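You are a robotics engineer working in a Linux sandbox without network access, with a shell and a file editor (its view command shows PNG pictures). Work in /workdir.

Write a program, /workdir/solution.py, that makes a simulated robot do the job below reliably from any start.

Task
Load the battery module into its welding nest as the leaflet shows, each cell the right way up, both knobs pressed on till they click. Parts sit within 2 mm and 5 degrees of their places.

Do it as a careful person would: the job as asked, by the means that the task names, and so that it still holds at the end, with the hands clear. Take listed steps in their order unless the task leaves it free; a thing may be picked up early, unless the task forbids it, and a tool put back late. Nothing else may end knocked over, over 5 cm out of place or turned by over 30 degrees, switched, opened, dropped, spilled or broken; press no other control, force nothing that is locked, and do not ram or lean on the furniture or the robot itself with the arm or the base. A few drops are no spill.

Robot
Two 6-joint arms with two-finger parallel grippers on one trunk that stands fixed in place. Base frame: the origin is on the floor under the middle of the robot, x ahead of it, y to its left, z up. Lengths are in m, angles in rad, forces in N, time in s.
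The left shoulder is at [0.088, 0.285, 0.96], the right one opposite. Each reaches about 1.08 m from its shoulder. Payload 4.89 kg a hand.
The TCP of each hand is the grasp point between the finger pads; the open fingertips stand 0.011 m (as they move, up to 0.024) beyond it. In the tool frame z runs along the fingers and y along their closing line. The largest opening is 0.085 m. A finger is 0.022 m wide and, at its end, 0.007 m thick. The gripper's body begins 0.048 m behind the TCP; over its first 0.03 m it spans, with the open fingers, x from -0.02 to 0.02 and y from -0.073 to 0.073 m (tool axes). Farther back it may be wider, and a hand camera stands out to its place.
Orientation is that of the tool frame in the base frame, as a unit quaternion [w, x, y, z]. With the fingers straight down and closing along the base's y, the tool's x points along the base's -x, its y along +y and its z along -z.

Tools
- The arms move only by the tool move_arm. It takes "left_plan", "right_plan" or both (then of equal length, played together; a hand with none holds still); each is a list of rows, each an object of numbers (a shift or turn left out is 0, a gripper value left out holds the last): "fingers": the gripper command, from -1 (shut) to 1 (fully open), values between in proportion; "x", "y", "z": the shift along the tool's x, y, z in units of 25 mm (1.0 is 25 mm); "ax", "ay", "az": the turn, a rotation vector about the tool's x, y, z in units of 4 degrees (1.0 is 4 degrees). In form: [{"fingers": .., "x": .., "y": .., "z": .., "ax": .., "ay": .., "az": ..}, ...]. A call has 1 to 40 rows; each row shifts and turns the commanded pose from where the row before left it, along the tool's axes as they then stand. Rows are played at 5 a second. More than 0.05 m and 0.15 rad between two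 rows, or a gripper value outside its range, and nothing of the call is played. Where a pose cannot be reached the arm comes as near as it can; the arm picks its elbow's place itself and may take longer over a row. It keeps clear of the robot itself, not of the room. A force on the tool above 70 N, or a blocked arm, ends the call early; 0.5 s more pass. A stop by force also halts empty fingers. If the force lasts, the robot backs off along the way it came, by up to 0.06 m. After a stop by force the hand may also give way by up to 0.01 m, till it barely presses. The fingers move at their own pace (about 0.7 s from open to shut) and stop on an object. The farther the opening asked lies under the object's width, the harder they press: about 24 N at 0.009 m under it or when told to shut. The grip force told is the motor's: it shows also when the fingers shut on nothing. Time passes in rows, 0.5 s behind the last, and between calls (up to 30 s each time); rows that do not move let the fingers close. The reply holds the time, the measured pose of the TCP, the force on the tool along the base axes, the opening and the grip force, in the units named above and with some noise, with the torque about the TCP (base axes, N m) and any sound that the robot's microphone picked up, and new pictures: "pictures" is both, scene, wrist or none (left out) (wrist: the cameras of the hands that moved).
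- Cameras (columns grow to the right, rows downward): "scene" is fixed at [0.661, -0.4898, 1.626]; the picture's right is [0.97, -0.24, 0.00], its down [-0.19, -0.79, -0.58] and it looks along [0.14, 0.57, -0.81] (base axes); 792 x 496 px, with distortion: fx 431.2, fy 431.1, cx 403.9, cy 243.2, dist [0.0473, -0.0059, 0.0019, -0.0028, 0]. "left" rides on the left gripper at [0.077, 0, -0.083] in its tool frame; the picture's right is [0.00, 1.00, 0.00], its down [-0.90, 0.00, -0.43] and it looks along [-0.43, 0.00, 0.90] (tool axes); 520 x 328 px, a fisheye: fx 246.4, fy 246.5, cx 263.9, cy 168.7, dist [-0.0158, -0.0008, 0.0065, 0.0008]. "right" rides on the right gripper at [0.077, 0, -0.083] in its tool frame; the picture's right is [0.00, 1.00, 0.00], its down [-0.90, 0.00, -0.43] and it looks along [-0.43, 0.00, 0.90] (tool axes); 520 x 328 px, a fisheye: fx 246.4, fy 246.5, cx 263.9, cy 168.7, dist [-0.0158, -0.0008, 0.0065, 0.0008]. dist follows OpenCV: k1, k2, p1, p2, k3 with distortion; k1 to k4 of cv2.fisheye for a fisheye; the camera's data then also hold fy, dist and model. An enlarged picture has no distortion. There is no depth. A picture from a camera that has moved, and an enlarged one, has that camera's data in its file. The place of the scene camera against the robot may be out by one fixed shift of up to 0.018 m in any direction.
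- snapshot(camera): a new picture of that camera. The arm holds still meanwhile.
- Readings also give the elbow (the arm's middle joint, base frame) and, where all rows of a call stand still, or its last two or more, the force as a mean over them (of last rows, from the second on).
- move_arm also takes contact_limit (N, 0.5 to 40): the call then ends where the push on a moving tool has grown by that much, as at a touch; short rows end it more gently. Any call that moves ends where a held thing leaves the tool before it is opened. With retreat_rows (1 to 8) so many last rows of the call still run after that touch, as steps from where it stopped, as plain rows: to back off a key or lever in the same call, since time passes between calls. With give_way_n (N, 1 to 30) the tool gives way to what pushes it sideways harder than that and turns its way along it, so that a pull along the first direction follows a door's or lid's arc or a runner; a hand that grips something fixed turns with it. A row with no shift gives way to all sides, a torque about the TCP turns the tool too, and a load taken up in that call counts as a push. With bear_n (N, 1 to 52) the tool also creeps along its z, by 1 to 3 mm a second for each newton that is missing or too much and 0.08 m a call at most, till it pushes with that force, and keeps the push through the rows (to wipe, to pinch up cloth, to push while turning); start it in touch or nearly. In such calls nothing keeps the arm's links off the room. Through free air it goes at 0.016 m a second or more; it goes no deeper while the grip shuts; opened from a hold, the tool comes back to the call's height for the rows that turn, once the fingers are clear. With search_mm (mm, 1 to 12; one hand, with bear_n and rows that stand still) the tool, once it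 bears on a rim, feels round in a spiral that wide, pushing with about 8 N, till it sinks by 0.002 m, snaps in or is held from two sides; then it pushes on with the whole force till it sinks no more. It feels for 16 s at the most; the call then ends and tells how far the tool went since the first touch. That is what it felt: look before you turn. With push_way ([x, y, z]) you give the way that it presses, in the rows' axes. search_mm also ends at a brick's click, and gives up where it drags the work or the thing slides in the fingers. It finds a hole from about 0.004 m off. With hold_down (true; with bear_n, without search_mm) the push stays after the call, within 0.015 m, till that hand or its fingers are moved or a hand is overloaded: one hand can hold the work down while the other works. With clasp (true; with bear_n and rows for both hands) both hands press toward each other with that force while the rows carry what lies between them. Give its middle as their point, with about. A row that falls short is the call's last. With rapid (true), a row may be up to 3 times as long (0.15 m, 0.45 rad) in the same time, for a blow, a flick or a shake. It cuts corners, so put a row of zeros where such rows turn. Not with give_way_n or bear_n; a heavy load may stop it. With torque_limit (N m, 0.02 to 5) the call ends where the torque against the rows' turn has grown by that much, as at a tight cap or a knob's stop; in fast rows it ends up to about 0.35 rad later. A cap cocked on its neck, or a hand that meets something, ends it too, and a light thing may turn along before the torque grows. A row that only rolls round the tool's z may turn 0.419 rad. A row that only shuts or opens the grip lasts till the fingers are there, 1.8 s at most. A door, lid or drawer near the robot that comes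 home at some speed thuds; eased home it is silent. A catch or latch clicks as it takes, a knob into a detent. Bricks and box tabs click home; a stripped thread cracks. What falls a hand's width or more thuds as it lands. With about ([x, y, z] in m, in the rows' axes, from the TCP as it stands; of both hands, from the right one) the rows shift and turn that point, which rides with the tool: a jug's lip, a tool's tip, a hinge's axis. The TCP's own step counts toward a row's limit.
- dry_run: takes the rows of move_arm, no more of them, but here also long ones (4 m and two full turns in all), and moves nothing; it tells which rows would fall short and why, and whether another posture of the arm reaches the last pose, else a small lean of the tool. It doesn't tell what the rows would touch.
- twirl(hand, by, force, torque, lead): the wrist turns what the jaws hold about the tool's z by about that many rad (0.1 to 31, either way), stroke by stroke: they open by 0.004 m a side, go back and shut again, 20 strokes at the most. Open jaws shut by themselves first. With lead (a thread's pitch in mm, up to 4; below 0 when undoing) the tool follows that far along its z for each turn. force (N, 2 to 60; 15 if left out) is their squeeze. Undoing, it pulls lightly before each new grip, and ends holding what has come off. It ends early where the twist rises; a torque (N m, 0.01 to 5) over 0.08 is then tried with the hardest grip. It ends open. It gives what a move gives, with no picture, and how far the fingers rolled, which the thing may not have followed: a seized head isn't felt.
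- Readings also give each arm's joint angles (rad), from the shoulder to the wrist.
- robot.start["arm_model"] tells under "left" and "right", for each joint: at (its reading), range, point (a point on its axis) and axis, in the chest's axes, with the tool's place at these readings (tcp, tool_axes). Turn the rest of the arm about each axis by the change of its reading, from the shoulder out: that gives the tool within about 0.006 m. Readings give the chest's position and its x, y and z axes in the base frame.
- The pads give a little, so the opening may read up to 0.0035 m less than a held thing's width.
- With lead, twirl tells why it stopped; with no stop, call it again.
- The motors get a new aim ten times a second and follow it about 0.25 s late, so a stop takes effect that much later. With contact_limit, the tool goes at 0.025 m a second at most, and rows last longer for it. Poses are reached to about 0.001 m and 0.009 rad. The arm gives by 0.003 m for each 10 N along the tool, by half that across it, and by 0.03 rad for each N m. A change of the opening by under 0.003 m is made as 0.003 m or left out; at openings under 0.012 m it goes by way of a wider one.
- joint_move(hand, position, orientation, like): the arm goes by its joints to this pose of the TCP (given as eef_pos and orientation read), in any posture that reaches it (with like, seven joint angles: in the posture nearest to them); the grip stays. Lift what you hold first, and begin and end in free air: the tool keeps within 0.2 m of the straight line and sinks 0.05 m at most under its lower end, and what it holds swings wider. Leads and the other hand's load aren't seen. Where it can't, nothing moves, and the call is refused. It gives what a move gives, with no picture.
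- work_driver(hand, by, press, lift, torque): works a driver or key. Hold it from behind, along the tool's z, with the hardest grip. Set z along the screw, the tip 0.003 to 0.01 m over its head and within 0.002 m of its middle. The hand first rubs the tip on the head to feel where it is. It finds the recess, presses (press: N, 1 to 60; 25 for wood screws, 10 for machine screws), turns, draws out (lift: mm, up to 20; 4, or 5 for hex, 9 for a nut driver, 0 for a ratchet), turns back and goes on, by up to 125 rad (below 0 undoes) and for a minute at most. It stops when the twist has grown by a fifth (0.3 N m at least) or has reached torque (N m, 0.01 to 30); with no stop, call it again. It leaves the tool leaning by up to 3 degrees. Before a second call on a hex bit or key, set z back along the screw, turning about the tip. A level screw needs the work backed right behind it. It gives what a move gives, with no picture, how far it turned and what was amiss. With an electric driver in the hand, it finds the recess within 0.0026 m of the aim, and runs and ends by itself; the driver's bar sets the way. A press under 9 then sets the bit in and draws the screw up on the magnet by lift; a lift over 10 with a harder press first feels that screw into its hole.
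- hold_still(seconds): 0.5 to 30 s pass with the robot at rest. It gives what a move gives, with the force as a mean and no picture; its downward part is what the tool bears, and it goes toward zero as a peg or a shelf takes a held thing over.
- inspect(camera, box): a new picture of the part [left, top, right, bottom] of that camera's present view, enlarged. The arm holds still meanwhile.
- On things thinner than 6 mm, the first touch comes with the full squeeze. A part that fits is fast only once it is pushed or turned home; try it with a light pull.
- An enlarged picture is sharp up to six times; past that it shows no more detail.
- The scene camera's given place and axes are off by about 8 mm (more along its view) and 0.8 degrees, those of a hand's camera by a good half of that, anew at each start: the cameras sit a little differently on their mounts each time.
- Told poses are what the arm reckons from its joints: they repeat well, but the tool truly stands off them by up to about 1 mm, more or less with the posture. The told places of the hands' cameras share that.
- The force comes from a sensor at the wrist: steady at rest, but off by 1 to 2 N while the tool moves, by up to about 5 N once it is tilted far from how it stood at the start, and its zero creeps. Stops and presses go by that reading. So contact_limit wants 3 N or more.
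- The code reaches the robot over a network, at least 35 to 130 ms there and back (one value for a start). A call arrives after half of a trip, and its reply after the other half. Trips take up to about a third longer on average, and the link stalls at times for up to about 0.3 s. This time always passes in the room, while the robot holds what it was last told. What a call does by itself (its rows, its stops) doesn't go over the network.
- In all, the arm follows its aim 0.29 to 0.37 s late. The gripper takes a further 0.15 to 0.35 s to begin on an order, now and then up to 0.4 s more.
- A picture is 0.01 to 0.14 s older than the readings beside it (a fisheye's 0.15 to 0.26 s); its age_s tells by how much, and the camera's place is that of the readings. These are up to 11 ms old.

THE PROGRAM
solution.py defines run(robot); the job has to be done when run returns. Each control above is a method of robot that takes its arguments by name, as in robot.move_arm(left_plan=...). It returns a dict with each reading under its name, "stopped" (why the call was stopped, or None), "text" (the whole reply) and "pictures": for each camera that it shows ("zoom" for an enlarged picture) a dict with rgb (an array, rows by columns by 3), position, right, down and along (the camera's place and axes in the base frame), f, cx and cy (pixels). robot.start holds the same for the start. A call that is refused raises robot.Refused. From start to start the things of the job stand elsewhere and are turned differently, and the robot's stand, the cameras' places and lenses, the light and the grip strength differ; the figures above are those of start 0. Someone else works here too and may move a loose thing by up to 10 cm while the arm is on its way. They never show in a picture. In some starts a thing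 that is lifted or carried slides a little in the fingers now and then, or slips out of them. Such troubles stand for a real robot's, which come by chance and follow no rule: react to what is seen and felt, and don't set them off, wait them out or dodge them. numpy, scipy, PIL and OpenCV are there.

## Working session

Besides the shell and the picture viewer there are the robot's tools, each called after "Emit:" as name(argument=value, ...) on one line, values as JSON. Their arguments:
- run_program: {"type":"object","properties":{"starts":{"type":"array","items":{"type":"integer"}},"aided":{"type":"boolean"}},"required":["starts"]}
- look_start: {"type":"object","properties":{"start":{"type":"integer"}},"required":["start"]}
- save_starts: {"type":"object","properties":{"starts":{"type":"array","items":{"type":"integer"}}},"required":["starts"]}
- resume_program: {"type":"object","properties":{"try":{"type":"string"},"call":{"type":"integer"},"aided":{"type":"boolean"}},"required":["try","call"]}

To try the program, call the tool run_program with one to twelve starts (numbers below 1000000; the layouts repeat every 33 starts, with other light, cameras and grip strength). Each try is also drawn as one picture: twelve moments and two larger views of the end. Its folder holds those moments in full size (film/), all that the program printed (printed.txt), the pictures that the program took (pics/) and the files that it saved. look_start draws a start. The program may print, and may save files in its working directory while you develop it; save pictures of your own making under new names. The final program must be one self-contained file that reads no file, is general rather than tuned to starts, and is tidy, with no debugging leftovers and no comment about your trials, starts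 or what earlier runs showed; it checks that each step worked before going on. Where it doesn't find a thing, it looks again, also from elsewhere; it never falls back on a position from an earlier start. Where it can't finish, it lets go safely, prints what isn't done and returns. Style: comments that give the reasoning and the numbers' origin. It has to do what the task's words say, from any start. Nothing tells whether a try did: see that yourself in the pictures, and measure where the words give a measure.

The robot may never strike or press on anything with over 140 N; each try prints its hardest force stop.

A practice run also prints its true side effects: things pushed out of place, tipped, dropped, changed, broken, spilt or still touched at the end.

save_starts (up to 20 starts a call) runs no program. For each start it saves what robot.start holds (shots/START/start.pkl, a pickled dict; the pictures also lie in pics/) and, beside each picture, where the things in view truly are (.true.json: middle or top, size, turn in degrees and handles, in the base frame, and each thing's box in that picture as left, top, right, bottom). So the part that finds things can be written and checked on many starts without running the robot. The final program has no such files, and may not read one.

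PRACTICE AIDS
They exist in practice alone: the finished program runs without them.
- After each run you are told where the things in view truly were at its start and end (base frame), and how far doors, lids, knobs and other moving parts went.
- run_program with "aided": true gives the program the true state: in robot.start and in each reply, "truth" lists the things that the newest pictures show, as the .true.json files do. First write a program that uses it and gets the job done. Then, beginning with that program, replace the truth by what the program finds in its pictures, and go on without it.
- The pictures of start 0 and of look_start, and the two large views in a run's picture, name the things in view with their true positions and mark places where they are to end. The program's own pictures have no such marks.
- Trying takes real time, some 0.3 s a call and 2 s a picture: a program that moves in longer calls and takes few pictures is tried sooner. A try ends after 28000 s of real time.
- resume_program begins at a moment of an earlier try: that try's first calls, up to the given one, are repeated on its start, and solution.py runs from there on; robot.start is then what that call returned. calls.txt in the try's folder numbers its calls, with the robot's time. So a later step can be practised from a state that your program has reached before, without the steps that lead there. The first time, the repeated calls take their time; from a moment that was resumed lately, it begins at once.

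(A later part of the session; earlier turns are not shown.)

```bash
cd /workdir; cat dev/e_finding.py
```

```text
# ----------------------------------------------------------------------------------------------
# Finding things: a colour pattern on a chart of the table proposes places, the edges confirm them.
# ----------------------------------------------------------------------------------------------

GRID = 2 * MM
CHART_X, CHART_Y = np.arange(0.5, 1.22, GRID), np.arange(-0.74, 0.74, GRID)   # as far as the arms reach
CONVINCING = 0.7   # the merit of a fit in plain view; the wrong way up, two thirds of a part's edges may still match


def tints(colours):
    """How surely (0 to 1) each colour is one of the job's. Shares of the sum don't mind shadows."""
    r, g, b = np.moveaxis(colours / (colours.sum(axis=-1, keepdims=True) + 0.1), -1, 0)
    red = ramp(r + b - 2 * g, 0.18, 0.32) * ramp(r - b, 0.1, 0.2)
    blue = ramp(np.minimum(g, b) - r, 0.03, 0.09)   # the cells' wrap, also where it glares; the floor has less green
    return {"red": red, "blue": blue, "cell": np.maximum(red, blue),
            "warm": ramp(r - b, 0.1, 0.22) * (1 - red),   # copper and orange
            "green": ramp(2 * g - r - b, 0.12, 0.28),
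            "dark": ramp(colours.max(axis=-1), 0.58, 0.42),
            "black": ramp(colours.max(axis=-1), 0.34, 0.2)}


def evidence(picture, tint):
    if tint == "hole":   # darker than its surroundings in every direction, unlike an edge or a shadow line
        grey = picture.image.max(axis=2)
        strokes = (cv2.line(np.zeros((23, 23), np.uint8), (x, y), (22 - x, 22 - y), 1)
                   for i in (0, 5, 11, 17) for x, y in ((i, 0), (22, i)))
        filled = np.min([cv2.morphologyEx(grey, cv2.MORPH_CLOSE, stroke) for stroke in strokes], axis=0)
        return ramp(1 - grey / (filled + 0.02), 0.06, 0.25)
    return tints(picture.image)[tint]


def chart(pictures, tint, level, screens=()):
    """A tint at one height over the table (rows y, columns x), and where it was seen at all."""
    x, y = np.meshgrid(np.float32(CHART_X), np.float32(CHART_Y))
    total, weight = np.zeros((2,) + x.shape, np.float32)
    plane = np.array([[GRID, 0, CHART_X[0]], [0, GRID, CHART_Y[0]], [0, 0, level], [0, 0, 1]])
    for p in pictures:
        H = np.array([[p.focal, 0, p.centre[0]], [0, p.focal, p.centre[1]], [0, 0, 1]]) @ (inv(p.T) @ plane)[:3]
        free, shown = (cv2.warpPerspective(image, H, x.shape[::-1], flags=cv2.INTER_LINEAR | cv2.WARP_INVERSE_MAP)
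                       for image in (p.free(screens, level), cv2.blur(evidence(p, tint), (3, 3))))
        slant = ((x - p.eye[0]) ** 2 + (y - p.eye[1]) ** 2) / (p.eye[2] - level) ** 2
        w = free / (0.3 + slant) ** 2   # steep views weigh most
        total += w * shown
        weight += w
    return total / (weight + 1e-3), weight > 0.1


def table_top(pictures):
    """Which of the chart is table, and where its front edge is: the floor around it is dark."""
    floor = chart(pictures, "dark", TABLE)[0]
    columns = (floor[np.abs(CHART_Y) < 0.3].mean(axis=0) > 0.45) & (CHART_X < 0.7)
    front = CHART_X[columns].max(initial=CHART_X[0]) + GRID
    rows = floor[:, (CHART_X > front) & (CHART_X < front + 0.35)].mean(axis=1) > 0.75
    beside = binary_opening(rows, np.ones(10))   # a streak under 20 mm is a black part in line with a shadow
    return np.outer(~beside, CHART_X > front), front


def spot(x, y):
    return block(x, y, (-50, 50))


def dot(x, y, radius):
    return drum(x, y, radius, (-50, 50))


def distance(points, solids):
    return np.min([solid.distance(points) for solid in solids] + [np.ones(len(points))], axis=0)


def overlaps(shape, T, solids):
    """Whether a thing would lie inside others. Its lower half may lie in a box, as pockets aren't modelled."""
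    body = shape.solids[0].at(T)
    points = body.grown(-min(3 * MM, body.half.min() / 2)).skin(8 * MM)
    upper, rounds = points[points[:, 2] >= body.T[2, 3] - 1e-6], [solid for solid in solids if solid.round]
    return max((distance(upper, solids) < 0).mean(), (distance(points, rounds) < 0).mean()) > 0.12


def genuine(fit, tint, screens):
    """The long parts share one outline, so the mask has to show its holes, and the others their colour."""
    picture = fit.sets[0].picture
    if fit.shape is MASK:
        return abs(unit(picture.eye - fit.T[:3, 3]) @ fit.T[:3, 2]) > 0.25
    corners = np.array([(x, y, 0) for x in (-82, -72, 72, 82) for y in (-18, 18)]) * MM
    corners = apply(fit.T @ fit.shape.solids[0].T, corners)
    shown = tints(picture.colours(corners))[tint][picture.visible(corners, screens)]
    return shown.sum() >= 0.4 * len(shown)


def confirm(shape, guess, pictures, spread, screens, tries=4):
    """The better fit of those in the two pictures that show the place best."""
    points = apply(guess, shape.edges[:, :3])
    merit = np.array([p.visible(points, screens).mean() ** 2 / np.linalg.norm(p.eye - guess[:3, 3]) for p in pictures])
    return max((search(shape, guess, [pictures[i]], spread, 5.5 * MM, screens, tries)
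                for i in np.argsort(-merit)[:2] if merit[i] >= 0.3 * merit.max()), key=lambda f: f.merit)


class Pattern:
    """How a resting thing looks from above: spots of a tint at some height, with a rim that lacks the tint."""

    def __init__(self, shape, tint, level, spots, turns, rests=(np.eye(4),), spread=(4, 1, 0.3, 4), tries=4, least=0.4):
        self.shape, self.tint, self.level, self.spots, self.least = shape, tint, level * MM, spots, least
        self.turns, self.rests, self.spread, self.tries = np.asarray(turns) * DEG, rests, spread, tries
        self.size = int(max(np.linalg.norm(s.T[:2, 3]) + np.linalg.norm(s.half[:2]) for s in spots) / GRID) + 4

    def template(self, yaw):
        x, y = np.meshgrid(*[np.arange(-self.size, self.size + 1) * GRID] * 2)
        points = apply(spin(EZ, -yaw), np.c_[x.ravel(), y.ravel(), 0 * x.ravel()])
        d = distance(points, self.spots).reshape(x.shape) / GRID
        on = np.clip(0.5 - d, 0, 1)
        rim = np.clip(3.5 - d, 0, 1) - on
        return np.float32(on / on.sum() - rim / rim.sum())

    def proposals(self, pictures, screens, area, ground):
        """Poses on a ground of this height where the pattern shows, the clearest first."""
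        shown, seen = chart(pictures, self.tint, ground + self.level, screens)
        # What is wider than 100 mm both ways is the floor or other furniture, not a part.
        wide = cv2.morphologyEx(np.maximum(shown, ~seen) * area, cv2.MORPH_OPEN, np.ones((51, 51), np.uint8))
        shown = np.maximum(shown - wide, 0) * area
        scores = np.array([cv2.filter2D(shown, -1, self.template(yaw), borderType=cv2.BORDER_CONSTANT)
                           for yaw in self.turns])
        best, which = scores.max(axis=0), scores.argmax(axis=0)
        while best.max() > 0.15:
            row, column = np.unravel_index(best.argmax(), best.shape)
            yield flat(CHART_X[column], CHART_Y[row], ground, self.turns[which[row, column]])
            cv2.circle(best, (int(column), int(row)), self.size // 2 + 1, 0, -1)

    def find(self, pictures, known, wanted, area, ground=TABLE):
        """The best fits, up to so many, that overlap neither each other nor the known solids."""
        found, fits = [], []
        for guess in itertools.islice(self.proposals(pictures, known, area, ground), wanted + 5):
            fits += [confirm(self.shape, guess @ rest, pictures, doubt(*self.spread, rest[2, :3]), known, self.tries)
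                     for rest in self.rests]
            found, taken = [], list(known)
            for fit in sorted(fits, key=lambda f: -f.merit):
                if (len(found) < wanted and fit.score > 0.55 and fit.merit > self.least
                        and not overlaps(self.shape, fit.T, taken)
                        and (self.shape not in LONG_PARTS or genuine(fit, self.tint, known))):
                    found.append(fit)
                    taken += self.shape.at(fit.T)
            if sum(f.merit > CONVINCING for f in found) == wanted:
                break
        return found


def rests(shape, tilt, ways=1):
    """Poses of a tipped thing that faces so many ways."""
    return [spin(EZ, 2 * np.pi * i / ways) @ tipped(shape, tilt) for i in range(ways)]


def long_part(shape, tint, level, spots, tilts, *others, heights=(0, 10), spread=(7, 6, 8, 4), tries=10):
    """A long part lies on the table, on the 10 mm rails or aslant on both; else it may have tumbled."""
    upright = [shift(z=height * MM) for height in heights]
    tumbled = [rest for tilt in tilts for rest in rests(shape, tilt, 1 if tilt == 180 else 2)]
    return [Pattern(shape, tint, level, spots, HALF_TURN, upright, spread, tries, CONVINCING),
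            *(Pattern(shape, *other, HALF_TURN, poses, (7, 4, 6, 4), 16, CONVINCING) for *other, poses in others),
            Pattern(shape, tint, level, spots, HALF_TURN, tumbled, (7, 6, 8, 4), tries, CONVINCING),
            Pattern(shape, tint, level, spots, HALF_TURN, upright + tumbled[:2], (7, 6, 8, 4), tries)]


HALF_TURN, QUARTER_TURN, FACING_ROBOT = np.arange(-180, 0, 4), np.arange(0, 90, 6), np.arange(-130, -49, 2)
LONG_PART, LONG_SIDE = [spot((-92, 92), (-28, 28))], [spot((-92, 92), (-10, 10))]
SQUARE, HALF_SQUARE = [spot((-24, 24), (-24, 24))], [spot((-11, 11), (-24, 24))]
# Large things come first: what they cover is no longer taken for something small of the same colour.
# The later patterns of a kind, for one that has fallen, are tried only while one is missing.
PATTERNS = [
    Pattern(NEST, "red", 15, [spot((x - 10, x + 10), (-7, 7)) for x in COLUMNS[::2]], FACING_ROBOT,
            [shift(0, 39 * MM, NEST_THICKNESS)]),
    Pattern(LEAFLET, "red", 18, [spot((x - 7, x + 7), (-5, 5)) for x in (-37.4, 0, 37.4)], FACING_ROBOT,
            [shift(-100 * MM, -8 * MM, 3 * MM) @ spin(EX, 60.5 * DEG)], (5, 3, 2, 3)),
    *long_part(PLATE, "green", 12, LONG_PART, [22]),
    *long_part(UPPER, "warm", 20, LONG_PART, [22], ("warm", 48, LONG_SIDE, rests(UPPER, 90, 2))),
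    *long_part(LOWER, "dark", 24, LONG_PART, [22, 116, 180],
               # On its side, its sleeves draw the dark patch 10 mm their way.
               ("dark", 24, LONG_PART, [turned @ shift(y=0.01) @ tipped(LOWER, 90) for turned in EITHER_WAY]),
               tries=16),
    *long_part(MASK, "hole", 20, [dot(x, y, 4) for x, y in POCKETS + [(x, 0) for x in POSTS]], [22, 180],
               ("hole", 26, [dot(x, 0.6 * y, 4) for x, y in POCKETS], rests(MASK, 55, 2)),
               ("warm", 18, [dot(x, y, 7) for x, y in POCKETS], rests(MASK, 55, 2) + rests(MASK, 180)),
               heights=[0], spread=(5, 4, 3, 5)),
    Pattern(CELL, "red", 67, [dot(0, 0, 11)], [0], spread=(5, 1, 1, 1)),
    Pattern(CELL, "cell", 11, [spot((-35, 35), (-10.5, 10.5))], HALF_TURN, rests(CELL, 90, 2), (5, 6, 10, 4), 10),
    Pattern(CELL, "red", 67, [dot(0, 0, 11)], [0], spread=(5, 2, 3, 1), tries=10),
    Pattern(CELL, "blue", 35, [dot(0, 0, 11)], [0], rests(CELL, 180), (7, 2, 3, 1), 16),   # its top is bare metal
    Pattern(BRIDGE, "warm", 2, SQUARE, QUARTER_TURN),
    Pattern(BRIDGE, "warm", 11, SQUARE, QUARTER_TURN, rests(BRIDGE, 180) + rests(BRIDGE, 153, 4), (4, 2, 4, 5)),
    Pattern(TERMINAL, "warm", 2, HALF_SQUARE, HALF_TURN, rests(TERMINAL, 0, 2)),
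    Pattern(TERMINAL, "warm", 7, HALF_SQUARE, HALF_TURN, rests(TERMINAL, -152, 2) + rests(TERMINAL, 90, 2),
            (5, 2, 4, 5)),
    Pattern(KNOB, "black", 14, [dot(0, 0, 11.5)], [0], spread=(5, 1, 1, 1)),
    Pattern(KNOB, "black", 11, [dot(0, 0, 12.5)], [0], rests(KNOB, 90, 8), (4, 1, 2, 12)),
]
# The tray and the rails are screwed down with the nest, so they are looked for beside it.
BESIDE_NEST = {TRAY: flat(-0.275, 0.02, -NEST_THICKNESS), RAILS: flat(0.27, -0.005, -NEST_THICKNESS, np.pi / 2)}
NUMBERS = {CELL: 10, BRIDGE: 2, KNOB: 2}   # of all else there is one
SURE = 0.12   # the least margin for which way round a thing lies: about half the contrast of a well-lit wall


def clarity(shape, T, pictures, screens):
    """How clearly the pictures show the shape's faint edges (walls, ridge) where this pose puts them."""
    edges = shape.edges[shape.edges[:, 15] == 3]
    points, across = apply(T, edges[:, :3]), edges[:, 6:9] @ T[:3, :3].T
    contrasts = []
    for picture in pictures:
        seen = picture.visible(points, screens)
        if seen.mean() > 0.5:
            u = picture.pixels(points[seen])
            normal = unit(picture.pixels(points[seen] + 1e-4 * across[seen]) - u)
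            profile = picture.sample(u[:, None] + np.linspace(-2, 2, 5)[None, :, None] * normal[:, None])
            change = np.linalg.norm(profile.max(axis=1) - profile.min(axis=1), axis=1)
            contrasts.append(np.median(change / profile.sum(axis=2).mean(axis=1)))
    return np.mean(contrasts) if contrasts else 0.0


def overhang(shape, T, pictures, screens):
    """Whether copper shows (+) or not (-) where this pose has the terminal's tab stand out past its foot."""
    foot, tab = shape.at(T)
    points = Solid(tab.T, np.maximum(tab.half - 1.5 * MM, 0)).skin(2 * MM)
    total = 0.0
    for picture in pictures:
        beyond = picture.eye + 1.5 * (points - picture.eye)
        seen = picture.visible(points, screens) & ~foot.grown(np.array([1.2, 1.2, 0]) * MM).hides(picture.eye, beyond)
        if seen.any():
            total += (tints(picture.colours(points[seen]))["warm"] - 0.5).sum() / len(points)
    return total


def bore(shape, T, pictures, screens):
    """Whether a dark hole shows (+) or not (-) where this pose has the knob's bore."""
    hole, rim = (apply(T, np.c_[circle(0, 0, radius * MM)[0], np.zeros(20)]) for radius in (2.5, 7))
    shades = [np.median(p.colours(hole)) / np.median(p.colours(rim)) for p in pictures
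              if unit(T[:3, 3] - p.eye) @ T[:3, 2] > 0.35 and p.visible(rim, screens).all()]
    return 0.6 - np.mean(shades) if shades else 0.0   # the bore is a tenth as bright as its rim


def which_way(fit, pictures, screens):
    """The fit's pose or its twin, and by what margin the pictures prefer it."""
    shape, picture = fit.shape, fit.sets[0].picture
    # A fallen bar shows that by its tilt, and a tumbled frame is looked at again once it is upright.
    if shape.twin is None or shape is not KNOB and tilt_of(fit.T) > (20 if shape in BARS else 60) * DEG:
        return fit.T, np.inf
    poses = [fit.T, Fit(shape, fit.T @ shape.twin, [picture], doubt(2, 0.3, 0.3, 2), 2 * MM, screens).T]
    scores = [{TERMINAL: overhang, KNOB: bore}.get(shape, clarity)(shape, T, pictures, screens) for T in poses]
    return poses[np.argmax(scores)], abs(scores[0] - scores[1])


def fits_at_rest(shape, T, picture, screens):
    """Fits for all the ways in which a small thing can rest where the picture shows the pose T."""
    eye, middle = picture.eye, shape.middle(T)
    column = np.linspace(np.r_[middle[:2], TABLE], middle, 60)
    ground = column[distance(column, screens) < 0, 2].max(initial=TABLE)
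    for tilt in RESTS[shape]:
        for yaw in range(0, 360 // (1 if tilt % 180 else len(shape.turns)), 30):
            rest = flat(0, 0, ground, yaw * DEG) @ tipped(shape, tilt)
            x, y, _ = eye + (middle - eye) * (shape.middle(rest)[2] - eye[2]) / (middle[2] - eye[2])
            yield Fit(shape, shift(x, y) @ rest, [picture], doubt(5, 2, 2, 15, rest[2, :3]), 8 * MM, screens)


class Thing:
    def __init__(self, shape, T, state):
        self.shape, self.T = shape, T
        self.state = state   # fixed, loose, held or placed
        self.safe = False   # known to be within reach when its turn comes
        self.certainty = np.inf   # how clearly it was seen which way round it lies

    @property
    def solids(self):
        return self.shape.at(self.T)

    @property
    def spread(self):
        """How far off a close look may find it. A thing that stands level on the table has its height from that."""
        level = abs(self.T[2, 2]) > np.cos((0.5 if self.shape in LONG_PARTS else 3.5) * DEG)
        low = self.shape.skin(self.T, 1)[:, 2].min() < TABLE + 3 * MM
        return doubt(4, 0.7, 0.3, 4) if level and low else doubt(4, 3, 3, 3)

    def matches(self, T, place, angle):
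        """Whether the outline at T is this thing's, whichever way round it lies."""
        twins = [np.eye(4)] if self.shape.twin is None else [np.eye(4), self.shape.twin]
        steps = [offset(self.T @ turned @ twin, T) for turned in self.shape.turns for twin in twins]
        return any(np.linalg.norm(step[:3]) < place and np.linalg.norm(step[3:]) < angle for step in steps)


def locate(thing, picture, screens):
    """The best fit near where a thing was last seen. A fallen thing may rest another way than it seemed to."""
    shape = thing.shape
    fit = search(shape, thing.T, [picture], thing.spread, 5.5 * MM, screens)
    if fit.score < 0.75 and shape is UPPER:   # upside down, on its walls, it looks much the same but lies 4 mm higher
        higher = search(shape, raised(thing.T, 4 * MM), [picture], doubt(4, 2, 1, 3), 5.5 * MM, screens)
        fit = max(fit, higher, key=lambda f: f.merit)
    if fit.score < 0.9 and shape in RESTS:
        other = max(fits_at_rest(shape, thing.T, picture, screens), key=lambda f: f.merit)
        fit = other if other.score > 0.6 and other.merit > fit.merit + 0.1 else fit
    for tilt, turned in itertools.product(RESTS.get(shape, ())[1:], shape.turns):
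        rest = tipped(shape, tilt)
        ground = fit.T @ turned @ inv(rest)
        if tilt_of(ground) < 9 * DEG and ground[2, 3] < TABLE + 4 * MM:
            # The table tells its height better than the picture does.
            guess = flat(*shape.middle(fit.T)[:2], TABLE, yaw_of(ground)) @ rest
            flush = Fit(shape, guess, [picture], doubt(4, 0.5, 0.3, 4, rest[2, :3]), 4 * MM, screens)
            return flush if flush.score > fit.score - 0.12 else fit
    return fit


class Bench:
    """All that is known to be on the table."""

    def __init__(self):
        self.things, self.front = [], CHART_X[0]

    def of(self, shape, *states):
        return [t for t in self.things if t.shape is shape and (not states or t.state in states)]

    @property
    def nest(self):
        return self.of(NEST)[0].T

    @property
    def loose(self):
        return [t for t in self.things if t.state == "loose"]

    def on_nest(self, thing):
        """Whether a thing lies where the module is built."""
        return block((-100, 100), (-36, 36), (-2, 200)).at(self.nest).distance(thing.shape.skin(thing.T)).min() < 0

    def by_nest(self, thing):
        """Whether a thing is so near that the stack may be in the hand's way."""
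        return NEST.solids[0].at(self.nest).distance(thing.shape.skin(thing.T)).min() < 0.14

    def solids(self, *but):
        return [solid for t in self.things if t.state != "held" and t not in but for solid in t.solids]

    def stack(self):
        """The nest with the long parts that are in it, as one shape."""
        stack = Shape("stack")
        for t in self.of(NEST) + [t for t in self.things if t.state == "placed" and t.shape in LONG_PARTS]:
            stack.include(t.shape, (inv(self.nest) @ t.T)[2, 3])
        return stack

    def missing(self, shape):
        return NUMBERS.get(shape, 1) - len(self.of(shape))

    def doubtful(self, thing):
        """A bar that seems to lie on another thing of its colour may be no more than that thing's edges."""
        alike = [solid.grown(0.02 * EZ) for t in self.things if t is not thing and t.shape in (*BARS, UPPER)
                 for solid in t.solids]
        return thing.shape in BARS and distance(thing.T[None, :3, 3], alike)[0] < 0

    @property
    def incomplete(self):
        return any(self.missing(pattern.shape) for pattern in PATTERNS) or any(map(self.doubtful, self.loose))

    def take_stock(self, pictures):
        """Finds all loose things anew, and the fixtures that aren't known yet."""
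        table, self.front = table_top(pictures)
        before, self.things = self.loose, [t for t in self.things if t.state != "loose"]
        for pattern in PATTERNS:
            if pattern.shape is CELL and self.of(NEST):   # the long parts that cover the rails are known by now
                self.find_beside_nest(pictures)
            self.find(pattern, pictures, table, TABLE)
            for old in before:
                if old.shape is pattern.shape and old.shape in RESTS:
                    self.recall(old, pictures)
        if self.of(NEST):
            on_nest = np.hypot(CHART_X - self.nest[0, 3], (CHART_Y[:, None] - self.nest[1, 3]) / 2) < 0.07
            # What has fallen may lie on the nest, tray or a flat part, or on the stack: lower frame, cells or mask.
            for ground, area in ((16, table), (39, on_nest), (89, on_nest), (110, on_nest)):
                for pattern in PATTERNS[2:]:
                    # From afar, copper doesn't show against the orange frame: that takes a close look (Job.recover).
                    if not (pattern.shape in BARS and area is on_nest and self.of(UPPER, "placed")):
                        self.find(pattern, pictures, area, TABLE + ground * MM)
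        for thing in self.loose:
            self.settle(thing, pictures)
            for old in before:   # of a thing that hasn't moved, it may be known already which way round it lies
                if (old.certainty > thing.certainty and old.shape is thing.shape
                        and old.matches(thing.T, 6 * MM, 6 * DEG)):
                    thing.T, thing.certainty = old.T, old.certainty

    def recall(self, thing, pictures):
        """A small thing that its colour didn't give away may still show where it was last seen."""
        shape, known = thing.shape, self.solids()
        if self.missing(shape) and not overlaps(shape, thing.T, known):
            fit = confirm(shape, thing.T, pictures, thing.spread, known, 0)
            if fit.score > 0.6 and fit.merit > 0.5 and thing.matches(fit.T, 4 * MM, 9 * DEG):
                self.things.append(thing)
                note("found", shape.name, where(thing.T), "score %.2f merit %.2f recalled" % (fit.score, fit.merit))   # DEV

    def settle(self, thing, pictures):
        """A long part with nothing under it lies flat on the table, which one view alone hardly shows."""
        level, others = flat(*thing.T[:2, 3], TABLE, yaw_of(thing.T)), self.solids(thing)
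        if (thing.shape in LONG_PARTS and tilt_of(thing.T) < 10 * DEG
                and distance(thing.shape.skin(level), others).min() > -MM):
            free, flush = (confirm(thing.shape, T, pictures, spread, others, 0)
                           for T, spread in ((thing.T, thing.spread), (level, doubt(4, 0.7, 0.2, 3))))
            sunk = thing.shape.skin(free.T, 1)[:, 2].min() < TABLE - 2.5 * MM
            if flush.score > (0.55 if sunk else free.score - 0.12):
                thing.T = flush.T

    def find(self, pattern, pictures, area, ground):
        shape, known = pattern.shape, self.solids()
        for fit in pattern.find(pictures, known, self.missing(shape), area, ground) if self.missing(shape) else ():
            if distance(shape.skin(fit.T), [nest.solids[0] for nest in self.of(NEST)]).min() < -4 * MM:
                continue   # it can't be inside the nest's plate, so it stands on it and is found at that height
            thing = Thing(shape, fit.T, "fixed" if shape in (NEST, LEAFLET) else "loose")
            thing.T, thing.certainty = which_way(fit, pictures, known)
            self.things.append(thing)
            note("found", shape.name, where(thing.T), "score %.2f merit %.2f sure %.2f" % (fit.score, fit.merit, thing.certainty))   # DEV

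    def find_beside_nest(self, pictures):
        for shape, place in BESIDE_NEST.items():
            if self.missing(shape):
                fit = confirm(shape, self.nest @ place, pictures, doubt(4, 0.5, 0.1, 1), self.solids())
                if fit.score > 0.4:
                    self.things.append(Thing(shape, fit.T, "fixed"))
                    note("found", shape.name, where(fit.T), "score %.2f merit %.2f" % (fit.score, fit.merit))   # DEV
```

```bash
cd /workdir; cat dev/i_job.py
```

```text
# ----------------------------------------------------------------------------------------------
# Choosing the way for each part.
# ----------------------------------------------------------------------------------------------

# Costs of a way: an easy one is under the first; over the second, the arm is at its limits or has hardly any room.
FAIR, AWKWARD = 5, 7
# The tilts at which the small things are set down: those from which they can go to their place, and those halfway.
SET_DOWN = {CELL: ((0, 180), (90,)), KNOB: ((0,), (90,)),
            BRIDGE: ((0, 55, 68, 76), (180,)), TERMINAL: ((0, 30, -55, -67), (90, -152))}
DROPS = np.arange(4) * 3 * MM   # where the fingertips meet the table first, a thing is let go that high


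class Planner:
    def __init__(self, arms, bench, places):
        self.arms, self.bench, self.places = arms, bench, places

    def next_place(self, shape):
        return next(place for place in self.places if place.shape is shape and not place.thing)

    def obstacles(self, place, *but):
        """What will be in the way when a place has its turn: the earlier parts will be in the nest by then."""
        turn = self.places.index(place)
        later = {p.shape for p in self.places[turn:]}
        gone = [t for t in self.bench.loose if t.shape not in later]
        coming = [solid for p in self.places[:turn] if not p.thing for solid in p.shape.at(self.bench.nest @ p.T)]
        return self.bench.solids(*gone, *but) + coming

    def pick(self, arm, grip, thing, solids, limit=np.inf):
        clear = OVER_POSTS if self.bench.on_nest(thing) else HOVER
        return stance(arm, thing.shape, grip, thing.T, solids, grip.opening, clear=clear, limit=limit)

    def picks(self, thing, solids):
        grips = GRIPS[thing.shape] + SPARE_GRIPS.get(thing.shape, [])
        return filter(None, (self.pick(arm, grip, thing, solids) for arm in self.arms for grip in grips))

    def put(self, arm, grip, place, solids, limit=np.inf):
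        T = self.bench.nest @ place.T
        return stance(arm, place.shape, grip, T, solids, grip.release, place.gaps, OVER_POSTS, limit)

    def way(self, thing, place, solids, limit=np.inf):
        """How a thing gets to its place: (cost, stances), by one hand or, to turn it over, by both. Or None."""
        grips, ways = GRIPS[place.shape], []
        pick = lambda arm, grip, limit: self.pick(arm, grip, thing, solids, limit)
        put = lambda arm, grip, limit: self.put(arm, grip, place, solids, limit)
        for arm, other in (self.arms, self.arms[::-1]):
            if thing.T[2, 2] * place.T[2, 2] > -0.5:
                ways.append(cheapest(arm, grips, pick, put, limit=limit))
            else:
                first = cheapest(arm, grips, pick, limit=limit)
                second = first and cheapest(other, grips, put, limit=limit - first[0])
                ways.append(second and (first[0] + second[0], first[1] + second[1]))
            limit = min(limit, ways[-1][0]) if ways[-1] else limit
        return min(filter(None, ways), key=lambda way: way[0], default=None)

    def reachable(self, thing, place):
        """Whether there will be a fair way at the place's turn, also if the thing lies 4 mm from where it was seen."""
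        poses = (pose(error) @ thing.T for error in around(np.zeros(3), 4 * MM))
        return all(self.way(Thing(thing.shape, T, "loose"), place, self.obstacles(place, thing), FAIR) for T in poses)

    def direct(self, things, place):
        """The best of these things to take straight to the place, with the stances; or None."""
        # Cells that change hands are taken from the far left, which leaves the middle ones for either hand.
        bias = lambda t: 6 * (max(t.T[1, 3] for t in things) - t.T[1, 3]) if place.T[2, 2] < 0 else 0
        best, limit = None, np.inf
        for thing in sorted(things, key=bias):
            way = self.way(thing, place, self.obstacles(place, thing), limit - bias(thing))
            if way:
                best, limit = (thing, *way[1], place), way[0] + bias(thing)
        return best

    def spots(self, thing, rest, shunned=()):
        """Poses on the bare table with room round them, those before the nest first, and well apart."""
        bench, nest, taken = self.bench, self.bench.nest, []
        solids = bench.solids(thing) + [block((-125, 125), (-70, 70), (-15, 100)).at(nest), *shunned]
        yaws = range(0, 360 // (len(thing.shape.turns) if abs(rest[2, 2]) > 0.5 else 1), 45)
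        grid = itertools.product(np.arange(bench.front + 0.05, 0.98, 0.02), nest[1, 3] + np.arange(-0.48, 0.49, 0.02))
        for x, y in sorted(grid, key=lambda s: np.hypot(s[0] - 0.74, 0.5 * (s[1] - nest[1, 3]))):
            if (any(np.hypot(x - a, y - b) < 0.07 for a, b in taken)
                    or distance(np.array([[x, y, TABLE]]), solids)[0] < 0.03):
                continue
            for yaw in yaws:
                T = flat(x, y, TABLE, yaw_of(nest) + yaw * DEG) @ rest
                points = thing.shape.skin(T, 0.02)
                if points[:, 0].min() > bench.front + 0.035 and room(points, np.full(len(points), 0.02), solids) > 0:
                    taken.append((x, y))
                    yield T

    def tilts(self, place):
        ready, halfway = SET_DOWN.get(place.shape, ((0, 180), ()))
        return ready[::1 if place.T[2, 2] > 0 else -1], halfway   # a cell had best stand as it is to go in

    def detour(self, thing, place, shunned=(), origin=None):
        """Stances that take a thing to a spot on the table from which it can go on to its place; or None."""
        shape, but = thing.shape, origin or thing
        solids = self.bench.solids(but)
        picks = sorted(self.picks(thing, solids), key=lambda pick: pick.cost + pick.grip.cost)
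        ready, halfway = self.tilts(place)
        for tilt in ready + (() if origin else halfway):
            rest = tipped(shape, tilt)
            handy = [pick for pick in picks   # those that will still point down with the thing at that tilt
                     if min((rest @ turned @ pick.grip.G)[2, 2] for turned in shape.turns) < -0.45]
            for T in itertools.islice(self.spots(but, rest, shunned), 30 * bool(handy)):
                puts = ((pick, stance(pick.arm, shape, pick.grip, T, solids, pick.grip.release, DROPS, limit=2.5))
                        for pick in handy[:25])
                stances = next((pair for pair in puts if pair[1]), None)
                moved = Thing(shape, toppled(shape, T), "loose")
                if stances and (self.way(moved, place, self.obstacles(place, but), AWKWARD) if tilt in ready
                                else self.detour(moved, place, origin=thing)):
                    return (thing, *stances, None)
        return None

    def stroke(self, thing, tips, along, length):
        """Stances between which shut fingers, starting at the point tips, push a thing this far; or None."""
        solids, path = self.bench.solids(thing), [pose(along * s) @ thing.T for s in np.linspace(0, length, 12)]
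        azimuth = np.arctan2(along[1], along[0]) / DEG
        for pitch, heading, arm in itertools.product(PITCHES, (90, -90, 0, 180, 45, -45, 135, -135), self.arms):
            grip = grip_from_above(*tips / MM, azimuth + heading, pitch, 0, 0, axes=inv(thing.T))
            steps = ((T, arm.model.joints(T @ grip.G)) for T in [*path, raised(thing.T, HOVER - TABLE)])
            if all(q is not None and hand_room(arm, T @ grip.G, q, 0, solids + thing.shape.at(T)) > 0
                   for T, q in steps):
                return (thing, *(Stance(arm, grip, T, 0, 0, EZ, HOVER - TABLE) for T in (path[0], path[-1])), None)
        return None

    def shove(self, thing):
        """A stroke that pushes a small thing into the open, where the fingers have no room round it; or None."""
        bench, shape = self.bench, thing.shape
        solids, skin, middle = bench.solids(thing), shape.skin(thing.T), shape.middle(thing.T)
        ground = skin[:, 2].min()
        if shape not in RESTS or skin[:, 2].max() > ground + 0.03:   # a standing cell would fall over
            return None
        azimuths = sorted(range(0, 360, 15), key=lambda a: abs(a - 180))   # toward the robot first
        for length, azimuth in itertools.product((0.04, 0.07, 0.11, 0.16), azimuths):
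            along = spin(EZ, azimuth * DEG)[:3, 0]
            path = [skin + along * s for s in np.linspace(0, length, 12)[1:]]
            if (distance(path[-1], solids).min() < 6 * MM or path[-1][:, 0].min() < bench.front + 0.03
                    or any(distance(points + 2 * MM * EZ, solids).min() < 0 for points in path)):
                continue
            x, y, _ = middle + along * (((skin - middle) @ along).min() - 0.017)   # 4 mm clear of the shut fingers
            move = self.stroke(thing, np.array([x, y, ground + 1.5 * MM]), along, length)
            if move and any(pick.cost < 3 for pick in self.picks(Thing(shape, move[2].T, "loose"), solids)):
                return move
        return None

    def tip(self, thing):
        """A stroke that tips a long part from its long side back onto its underside; or None."""
        body, along = thing.shape.solids[0].at(thing.T), -unit(thing.T[:3, 2] * (1, 1, 0))
        middle, skin = body.T[:3, 3], body.skin(4 * MM)
        on_its_side = thing.shape in LONG_PARTS and abs(thing.T[2, 1]) >= 0.5
        if not on_its_side or middle[0] + 0.05 * along[0] < self.bench.front + 0.02:
            return None
        low = min(skin[:, 2].max() - 0.014, TABLE + 0.04)   # pushed this high, it tips before it slides
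        back = ((skin[skin[:, 2] > low - 4 * MM] - middle) @ along).min()
        # It falls by itself within 55 mm of the touch; the fingers start up to 12 mm clear of it.
        strokes = (self.stroke(thing, np.r_[(middle + along * (back - clear))[:2], low], along, length)
                   for clear in (0.025, 0.017) for length in (0.075, 0.05, 0.03))
        return next(filter(None, strokes), None)

    def moves(self, place):
        """What may be done next, the best first: (thing, pick, put, the place if it goes there), or None."""
        bench = self.bench
        things = bench.of(place.shape, "loose")
        # First what has fallen over or onto the nest, and what the growing stack would put out of reach.
        yield from map(self.tip, bench.loose)
        for thing in sorted(filter(bench.on_nest, bench.loose), key=lambda t: -t.T[2, 3]):
            yield self.detour(thing, self.next_place(thing.shape)) or self.shove(thing)
        for thing in bench.loose:
            last = [p for p in self.places if p.shape is thing.shape and not p.thing][-1]
            if last is not place and not thing.safe:
                thing.safe = not bench.by_nest(thing) or self.reachable(thing, last)
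                yield None if thing.safe else self.detour(thing, last)
        yield self.direct(things, place)
        for thing in things:
            yield self.detour(thing, place)
        for thing in things:   # its neighbours have to make room, if that helps
            if not any(self.picks(thing, bench.solids(*bench.loose))):
                continue
            shunned = [solid.grown(0.06) for solid in thing.solids]
            for other in sorted(bench.loose, key=lambda t: apart(t.T, thing.T))[1:]:
                if distance(other.shape.skin(other.T), shunned).min() < 0:
                    yield self.detour(other, self.next_place(other.shape), shunned)
        yield from map(self.shove, things)

    def next_move(self, place):
        return next(filter(None, self.moves(place)), None)


# ----------------------------------------------------------------------------------------------
# The job.
# ----------------------------------------------------------------------------------------------

# Where a part stops on a rim, it is tried again this far aside (mm, in the nest's axes).
NUDGES = [(0, 0), (0, 0), (1, 0), (-1, 0), (0, 1), (0, -1), (1.5, 1.5), (-1.5, -1.5), (1.5, -1.5), (-1.5, 1.5)]


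class Job(Hands):
    places = ()

    @property
    def undone(self):
        return [place for place in self.places if not place.thing]

    @property
    def planner(self):
        return Planner(self.arms, self.bench, self.places)

    def prepare(self):
        pads = [self.measure_fingers(arm) for arm in self.arms]
        self.survey()
        if not self.bench.of(NEST):
            raise Mishap("the nest wasn't found")
        for arm, seen in zip(self.arms[::-1], pads[::-1]):
            pictures = self.measure_nest(arm, seen)
            self.bench.of(NEST)[0].T = arm.nest
        marks = [apply(arm.nest, np.array([(x + side, -39, 0) for side in (-8, 8)]) * MM) for x in COLUMNS]
        redness = [max(tints(p.colours(mark))["red"].min() for p in pictures) for mark in marks]
        note("marks", np.round(redness, 2))   # DEV
        self.places = places(np.array(redness) > 0.5)

    def fetch(self, thing, pick):
        """Takes up a thing. Returns False if the close look shows that another grip is needed."""
        arm = pick.arm
        note("fetch", thing.shape.name, where(thing.T), arm.name, grip_text(pick))   # DEV
        for _ in range(3):
            self.travel(arm, pick.tool(pick.rise), pick.grip.opening)
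            self.sight(arm, thing)
            pick = eased(functools.partial(self.planner.pick, arm, pick.grip, thing), self.bench.solids(thing))
            if not pick:
                return False
            step = offset(arm.T, pick.tool(pick.rise))
            if np.linalg.norm(step[:3]) < 8 * MM and np.linalg.norm(step[3:]) < 8 * DEG:
                self.grasp(pick, thing)
                self.lift(pick)
                return True
        return False

    def set_down(self, put):
        arm = put.arm
        note("set down", where(put.T), arm.name, grip_text(put))   # DEV
        self.travel(arm, put.tool(put.rise))
        with contextlib.suppress(Mishap):   # however it sits in the fingers, it is lowered till it touches
            self.sight_load(arm)
        put.grip = arm.grip
        arm.feel([put.tool(h) for h in heights(put.rise, -0.01, [put.gap])], TOUCH)
        thing = arm.load
        self.let_go(put)
        thing.safe = True
        if thing.shape in BARS and tilt_of(put.T) > 20 * DEG:
            thing.certainty = 0
        self.sight(arm, thing)

    def push(self, start, end):
        arm = start.arm
        note("shove", where(start.T), "to", where(end.T), arm.name)   # DEV
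        self.travel(arm, start.tool(start.rise), 0)
        arm.feel([start.tool(h) for h in heights(start.rise, 0, [0])], TOUCH)
        if start.height() < 3 * MM:
            arm.feel(straight(arm.T, end.tool(start.height()), 5 * MM), 2 * TOUCH)
        arm.move(straight(arm.T, raised(arm.T, start.rise - start.height()), 0.015))
        self.survey(1)

    def aim(self, arm, place):
        put = eased(functools.partial(self.planner.put, arm, arm.grip, place), self.bench.solids())
        if not put:
            raise Mishap(f"the {place.shape.name} has slid too far in the fingers")
        put.T = arm.nest @ inv(self.bench.nest) @ put.T
        return put

    def line_up(self, arm, place):
        """The stance for the place, from how the load and the nest show right now."""
        if place.shape in BARS:   # copper hardly shows against the orange frame; touch tells if a bar has slid
            picture = arm.look(around(arm.T[:3, 3] - 0.04 * EZ, 0.06))
        else:
            picture = self.sight_load(arm, self.bench.solids())
        if place.shape not in LONG_PARTS:   # a long part hides the nest, which is therefore sighted beforehand
            self.sight_stack(arm, picture, self.body(arm)[-len(place.shape.solids):])
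        return self.aim(arm, place)

    def thread(self, put, place):
        """From just over its guide down to its seat. Returns whether the load got there, and level."""
        arm, unloaded = put.arm, put.arm.wrench
        arm.heard = ""
        if place.shape in LONG_PARTS:   # the posts' chamfers lie 2.5 to 4 mm under their tops
            self.lower(put, place.entry - np.array([2.5, 3.5, 4.5, 6.5]) * MM, unloaded)
            before = arm.grip.G
            self.sight_load(arm, self.bench.solids())
            put.grip = arm.grip
            if put.height() > place.entry - 4 * MM or np.linalg.norm(offset(before, arm.grip.G)[3:]) > 1.2 * DEG:
                return False
        else:
            self.lower(put, [max(place.entry - 2.5 * MM, put.gap)], unloaded)
        if place.shape in BARS:   # a bay's walls have no chamfer: the bar either hangs free in it or bears on a wall
            note("bar height %.1f" % (put.height() / MM), np.round(arm.wrench - unloaded, 2))   # DEV
            if put.height() > put.gap + 0.4 * MM:
                self.lower(put, [put.gap], unloaded)
            note("bar height %.1f" % (put.height() / MM), np.round(arm.wrench - unloaded, 2))   # DEV
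            return (arm.wrench - unloaded)[2] < 2 and put.height() < put.gap + 1.2 * MM
        levels = np.arange(put.height() - 0.022, put.gap + 0.008, -0.022)
        self.lower(put, [*levels, put.gap or -3 * MM], unloaded)
        note("height %.1f gap %.1f" % (put.height() / MM, put.gap / MM), "off", step_text(offset(put.tool(put.height()), arm.T)))   # DEV
        return self.click(put) if place.shape is KNOB else put.height() < put.gap + 2.5 * MM

    def click(self, put):
        """Presses a knob, harder each time, till it is heard to click; a push fit takes 30 N at the most."""
        arm = put.arm
        for force in (12, 22, 32):
            if "snap" in arm.heard or "click" in arm.heard:
                return True
            if put.height() > 6 * MM:   # it stands on the post's top
                return False
            arm.feel([pose(-put.up * h) @ arm.T for h in np.arange(1, 20) * 0.7 * MM], force)
            note("knob height %.1f" % (put.height() / MM), arm.heard)   # DEV
        return "snap" in arm.heard or "click" in arm.heard

    def insert(self, arm, place):
        put = self.aim(arm, place)
        note("put", place.name, arm.name, grip_text(put))   # DEV
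        self.travel(arm, put.tool(put.rise))
        put = self.line_up(arm, place)
        above = place.entry + 4 * MM
        for attempt, nudged in enumerate(NUDGES[:6] if place.shape in BARS else NUDGES):
            if attempt:
                back_up = heights(above + 5 * MM, put.height())[-2::-1]
                arm.feel([pose(put.up * (h - put.height())) @ arm.T for h in back_up], 20)
            if attempt or put.rise > above + 0.02:
                if arm.feel(straight(arm.T, put.tool(above + 5 * MM), 5 * MM), TOUCH) and not attempt:
                    raise Mishap(f"the {place.shape.name} met something over its place")
                put = self.line_up(arm, place)
            put.T = pose(arm.nest[:3, :2] @ nudged * MM) @ put.T
            arm.feel(straight(arm.T, put.tool(above), 3 * MM), TOUCH, rests=3)
            if self.thread(put, place):
                break
        else:
            raise Mishap(f"the {place.shape.name} doesn't go in")
        thing = arm.load
        self.let_go(put)
        self.check(place, thing)

    def check(self, place, thing):
        """Looks whether a thing sits in its place. If not, it is taken out again like anything on the nest."""
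        fit, right = self.sight_place(place, thing)
        if not fit or fit.score <= 0.5 or fit.merit <= 0.4:
            raise Mishap(f"the {place.shape.name} doesn't show in its place")
        thing.T = fit.T
        if place.shape is UPPER:   # a bar that lay the other way round would have been missed by the fingers
            T, certainty = which_way(fit, [fit.sets[0].picture], self.bench.solids(thing))
            note("which way", T is fit.T, certainty)   # DEV
            if T is not fit.T and certainty > SURE:
                thing.T, right = T, False
        if right:
            thing.T, thing.state, place.thing = self.bench.nest @ place.T, "placed", thing

    def step(self, place):
        """One move toward filling a place."""
        things = self.bench.of(place.shape, "loose")
        if not things:
            raise Mishap(f"no {place.shape.name} was found")
        move = self.planner.next_move(place)
        if not move:   # a pose from afar may be wrong enough to hide a way
            self.sight_from_the_side(things[0])
            move = self.planner.next_move(place)
        if not move:
            raise Mishap(f"no way was found to bring the {place.shape.name} to its place")
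        thing, pick, put, place = move
        if thing.certainty < SURE:
            return self.sight_from_the_side(thing)
        if pick.grip.width == 0:
            return self.push(pick, put)
        if place and place.shape in LONG_PARTS:
            self.travel(put.arm, put.tool(put.rise), WIDE_OPEN)
            self.sight_stack(put.arm, put.arm.look(NEST.skin(self.bench.nest, 1)))
        if pick.arm is not put.arm:
            exchange = meeting(pick.arm, put.arm, thing.shape, pick.grip, put.grip, self.bench.solids())
            if not exchange:
                raise Mishap("the hands find no place to meet")
        if not self.fetch(thing, pick):
            return
        if pick.arm is not put.arm:
            self.hand_over(*exchange)
            if thing.shape is UPPER:   # which way round it lies didn't show from below
                thing.certainty = 0
                return self.put_aside(put.arm)
        self.insert(put.arm, place) if place else self.set_down(put)

    def put_aside(self, arm):
        thing, grip, planner = arm.load, arm.grip, self.planner
        for tilt in itertools.chain(*planner.tilts(planner.next_place(thing.shape))):
            for T in itertools.islice(planner.spots(thing, tipped(thing.shape, tilt)), 30):
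                put = stance(arm, thing.shape, grip, T, self.bench.solids(), grip.release, DROPS, limit=3.5)
                if put:
                    return self.set_down(put)
        raise Impasse(f"there is no room to put the {thing.shape.name} down")

    def recover(self, place):
        """Clears the hands and finds everything anew. What was lost over its place may have dropped right into it."""
        for arm in self.arms:
            if arm.load:
                self.put_aside(arm)
        self.survey(1)
        T = self.bench.nest @ place.T
        thing = next((t for t in self.bench.of(place.shape, "loose") if t.matches(T, 8 * MM, 15 * DEG)), None)
        if place.shape is not KNOB and (thing or self.bench.missing(place.shape)):
            thing = thing or Thing(place.shape, T, "loose")
            with contextlib.suppress(Mishap):
                self.check(place, thing)
                self.bench.things += [thing] * (thing not in self.bench.things)
        if self.bench.incomplete:
            self.survey()

    def work(self):
        """Fills the places in order; it gives up on one after 8 mishaps or 30 moves."""
        moves, mishaps, upset = 0, 0, False
        while not self.places or self.undone:
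            left = len(self.undone)
            try:
                if not self.places:
                    self.prepare()
                elif upset:
                    self.recover(self.undone[0])
                else:
                    checkpoint(self)   # DEV
                    self.step(self.undone[0])
                moves, upset = moves + 1, False
            except (Mishap, self.robot.Refused) as mishap:
                print(f"Trying again: {mishap}")
                note("MISHAP", mishap)   # DEV
                mishaps, upset = mishaps + 1, True
            if len(self.undone) != left:
                moves, mishaps = 0, 0
            if moves >= 30 or mishaps >= 8:
                raise Impasse("too many tries")

    def withdraw(self):
        """Leaves both hands empty and clear of the table."""
        for arm in self.arms:
            with contextlib.suppress(Mishap, Impasse, self.robot.Refused):
                if arm.load:
                    self.put_aside(arm)
            with contextlib.suppress(Mishap, self.robot.Refused):
                if arm.load:   # with no better spot, it is lowered till it rests on something
                    top = arm.T
                    arm.feel(straight(top, raised(top, TABLE - top[2, 3]), 3 * MM), TOUCH)
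                    arm.fingers(arm.grip.release)
                    arm.load = None
                    arm.move(straight(arm.T, top, 0.02))
        for arm in sorted(self.arms, key=lambda arm: arm.T[2, 3]):
            with contextlib.suppress(Mishap, self.robot.Refused):
                self.travel(arm, arm.home, alone=False)


def run(robot):
    robot = watch(robot)   # DEV
    job = Job(robot)
    restore(job)   # DEV
    try:
        job.work()
        print("The module is loaded and both knobs have clicked.")
    except Exception as reason:   # an impasse or anything unforeseen: the hands must still end empty and clear
        if "dev stop" in str(reason): return   # DEV
        print(f"Stopped: {reason}. Not done: {', '.join(place.name for place in job.undone) or 'the whole job'}.")
        note("IMPASSE", __import__("traceback").format_exc())   # DEV
    job.withdraw()
```

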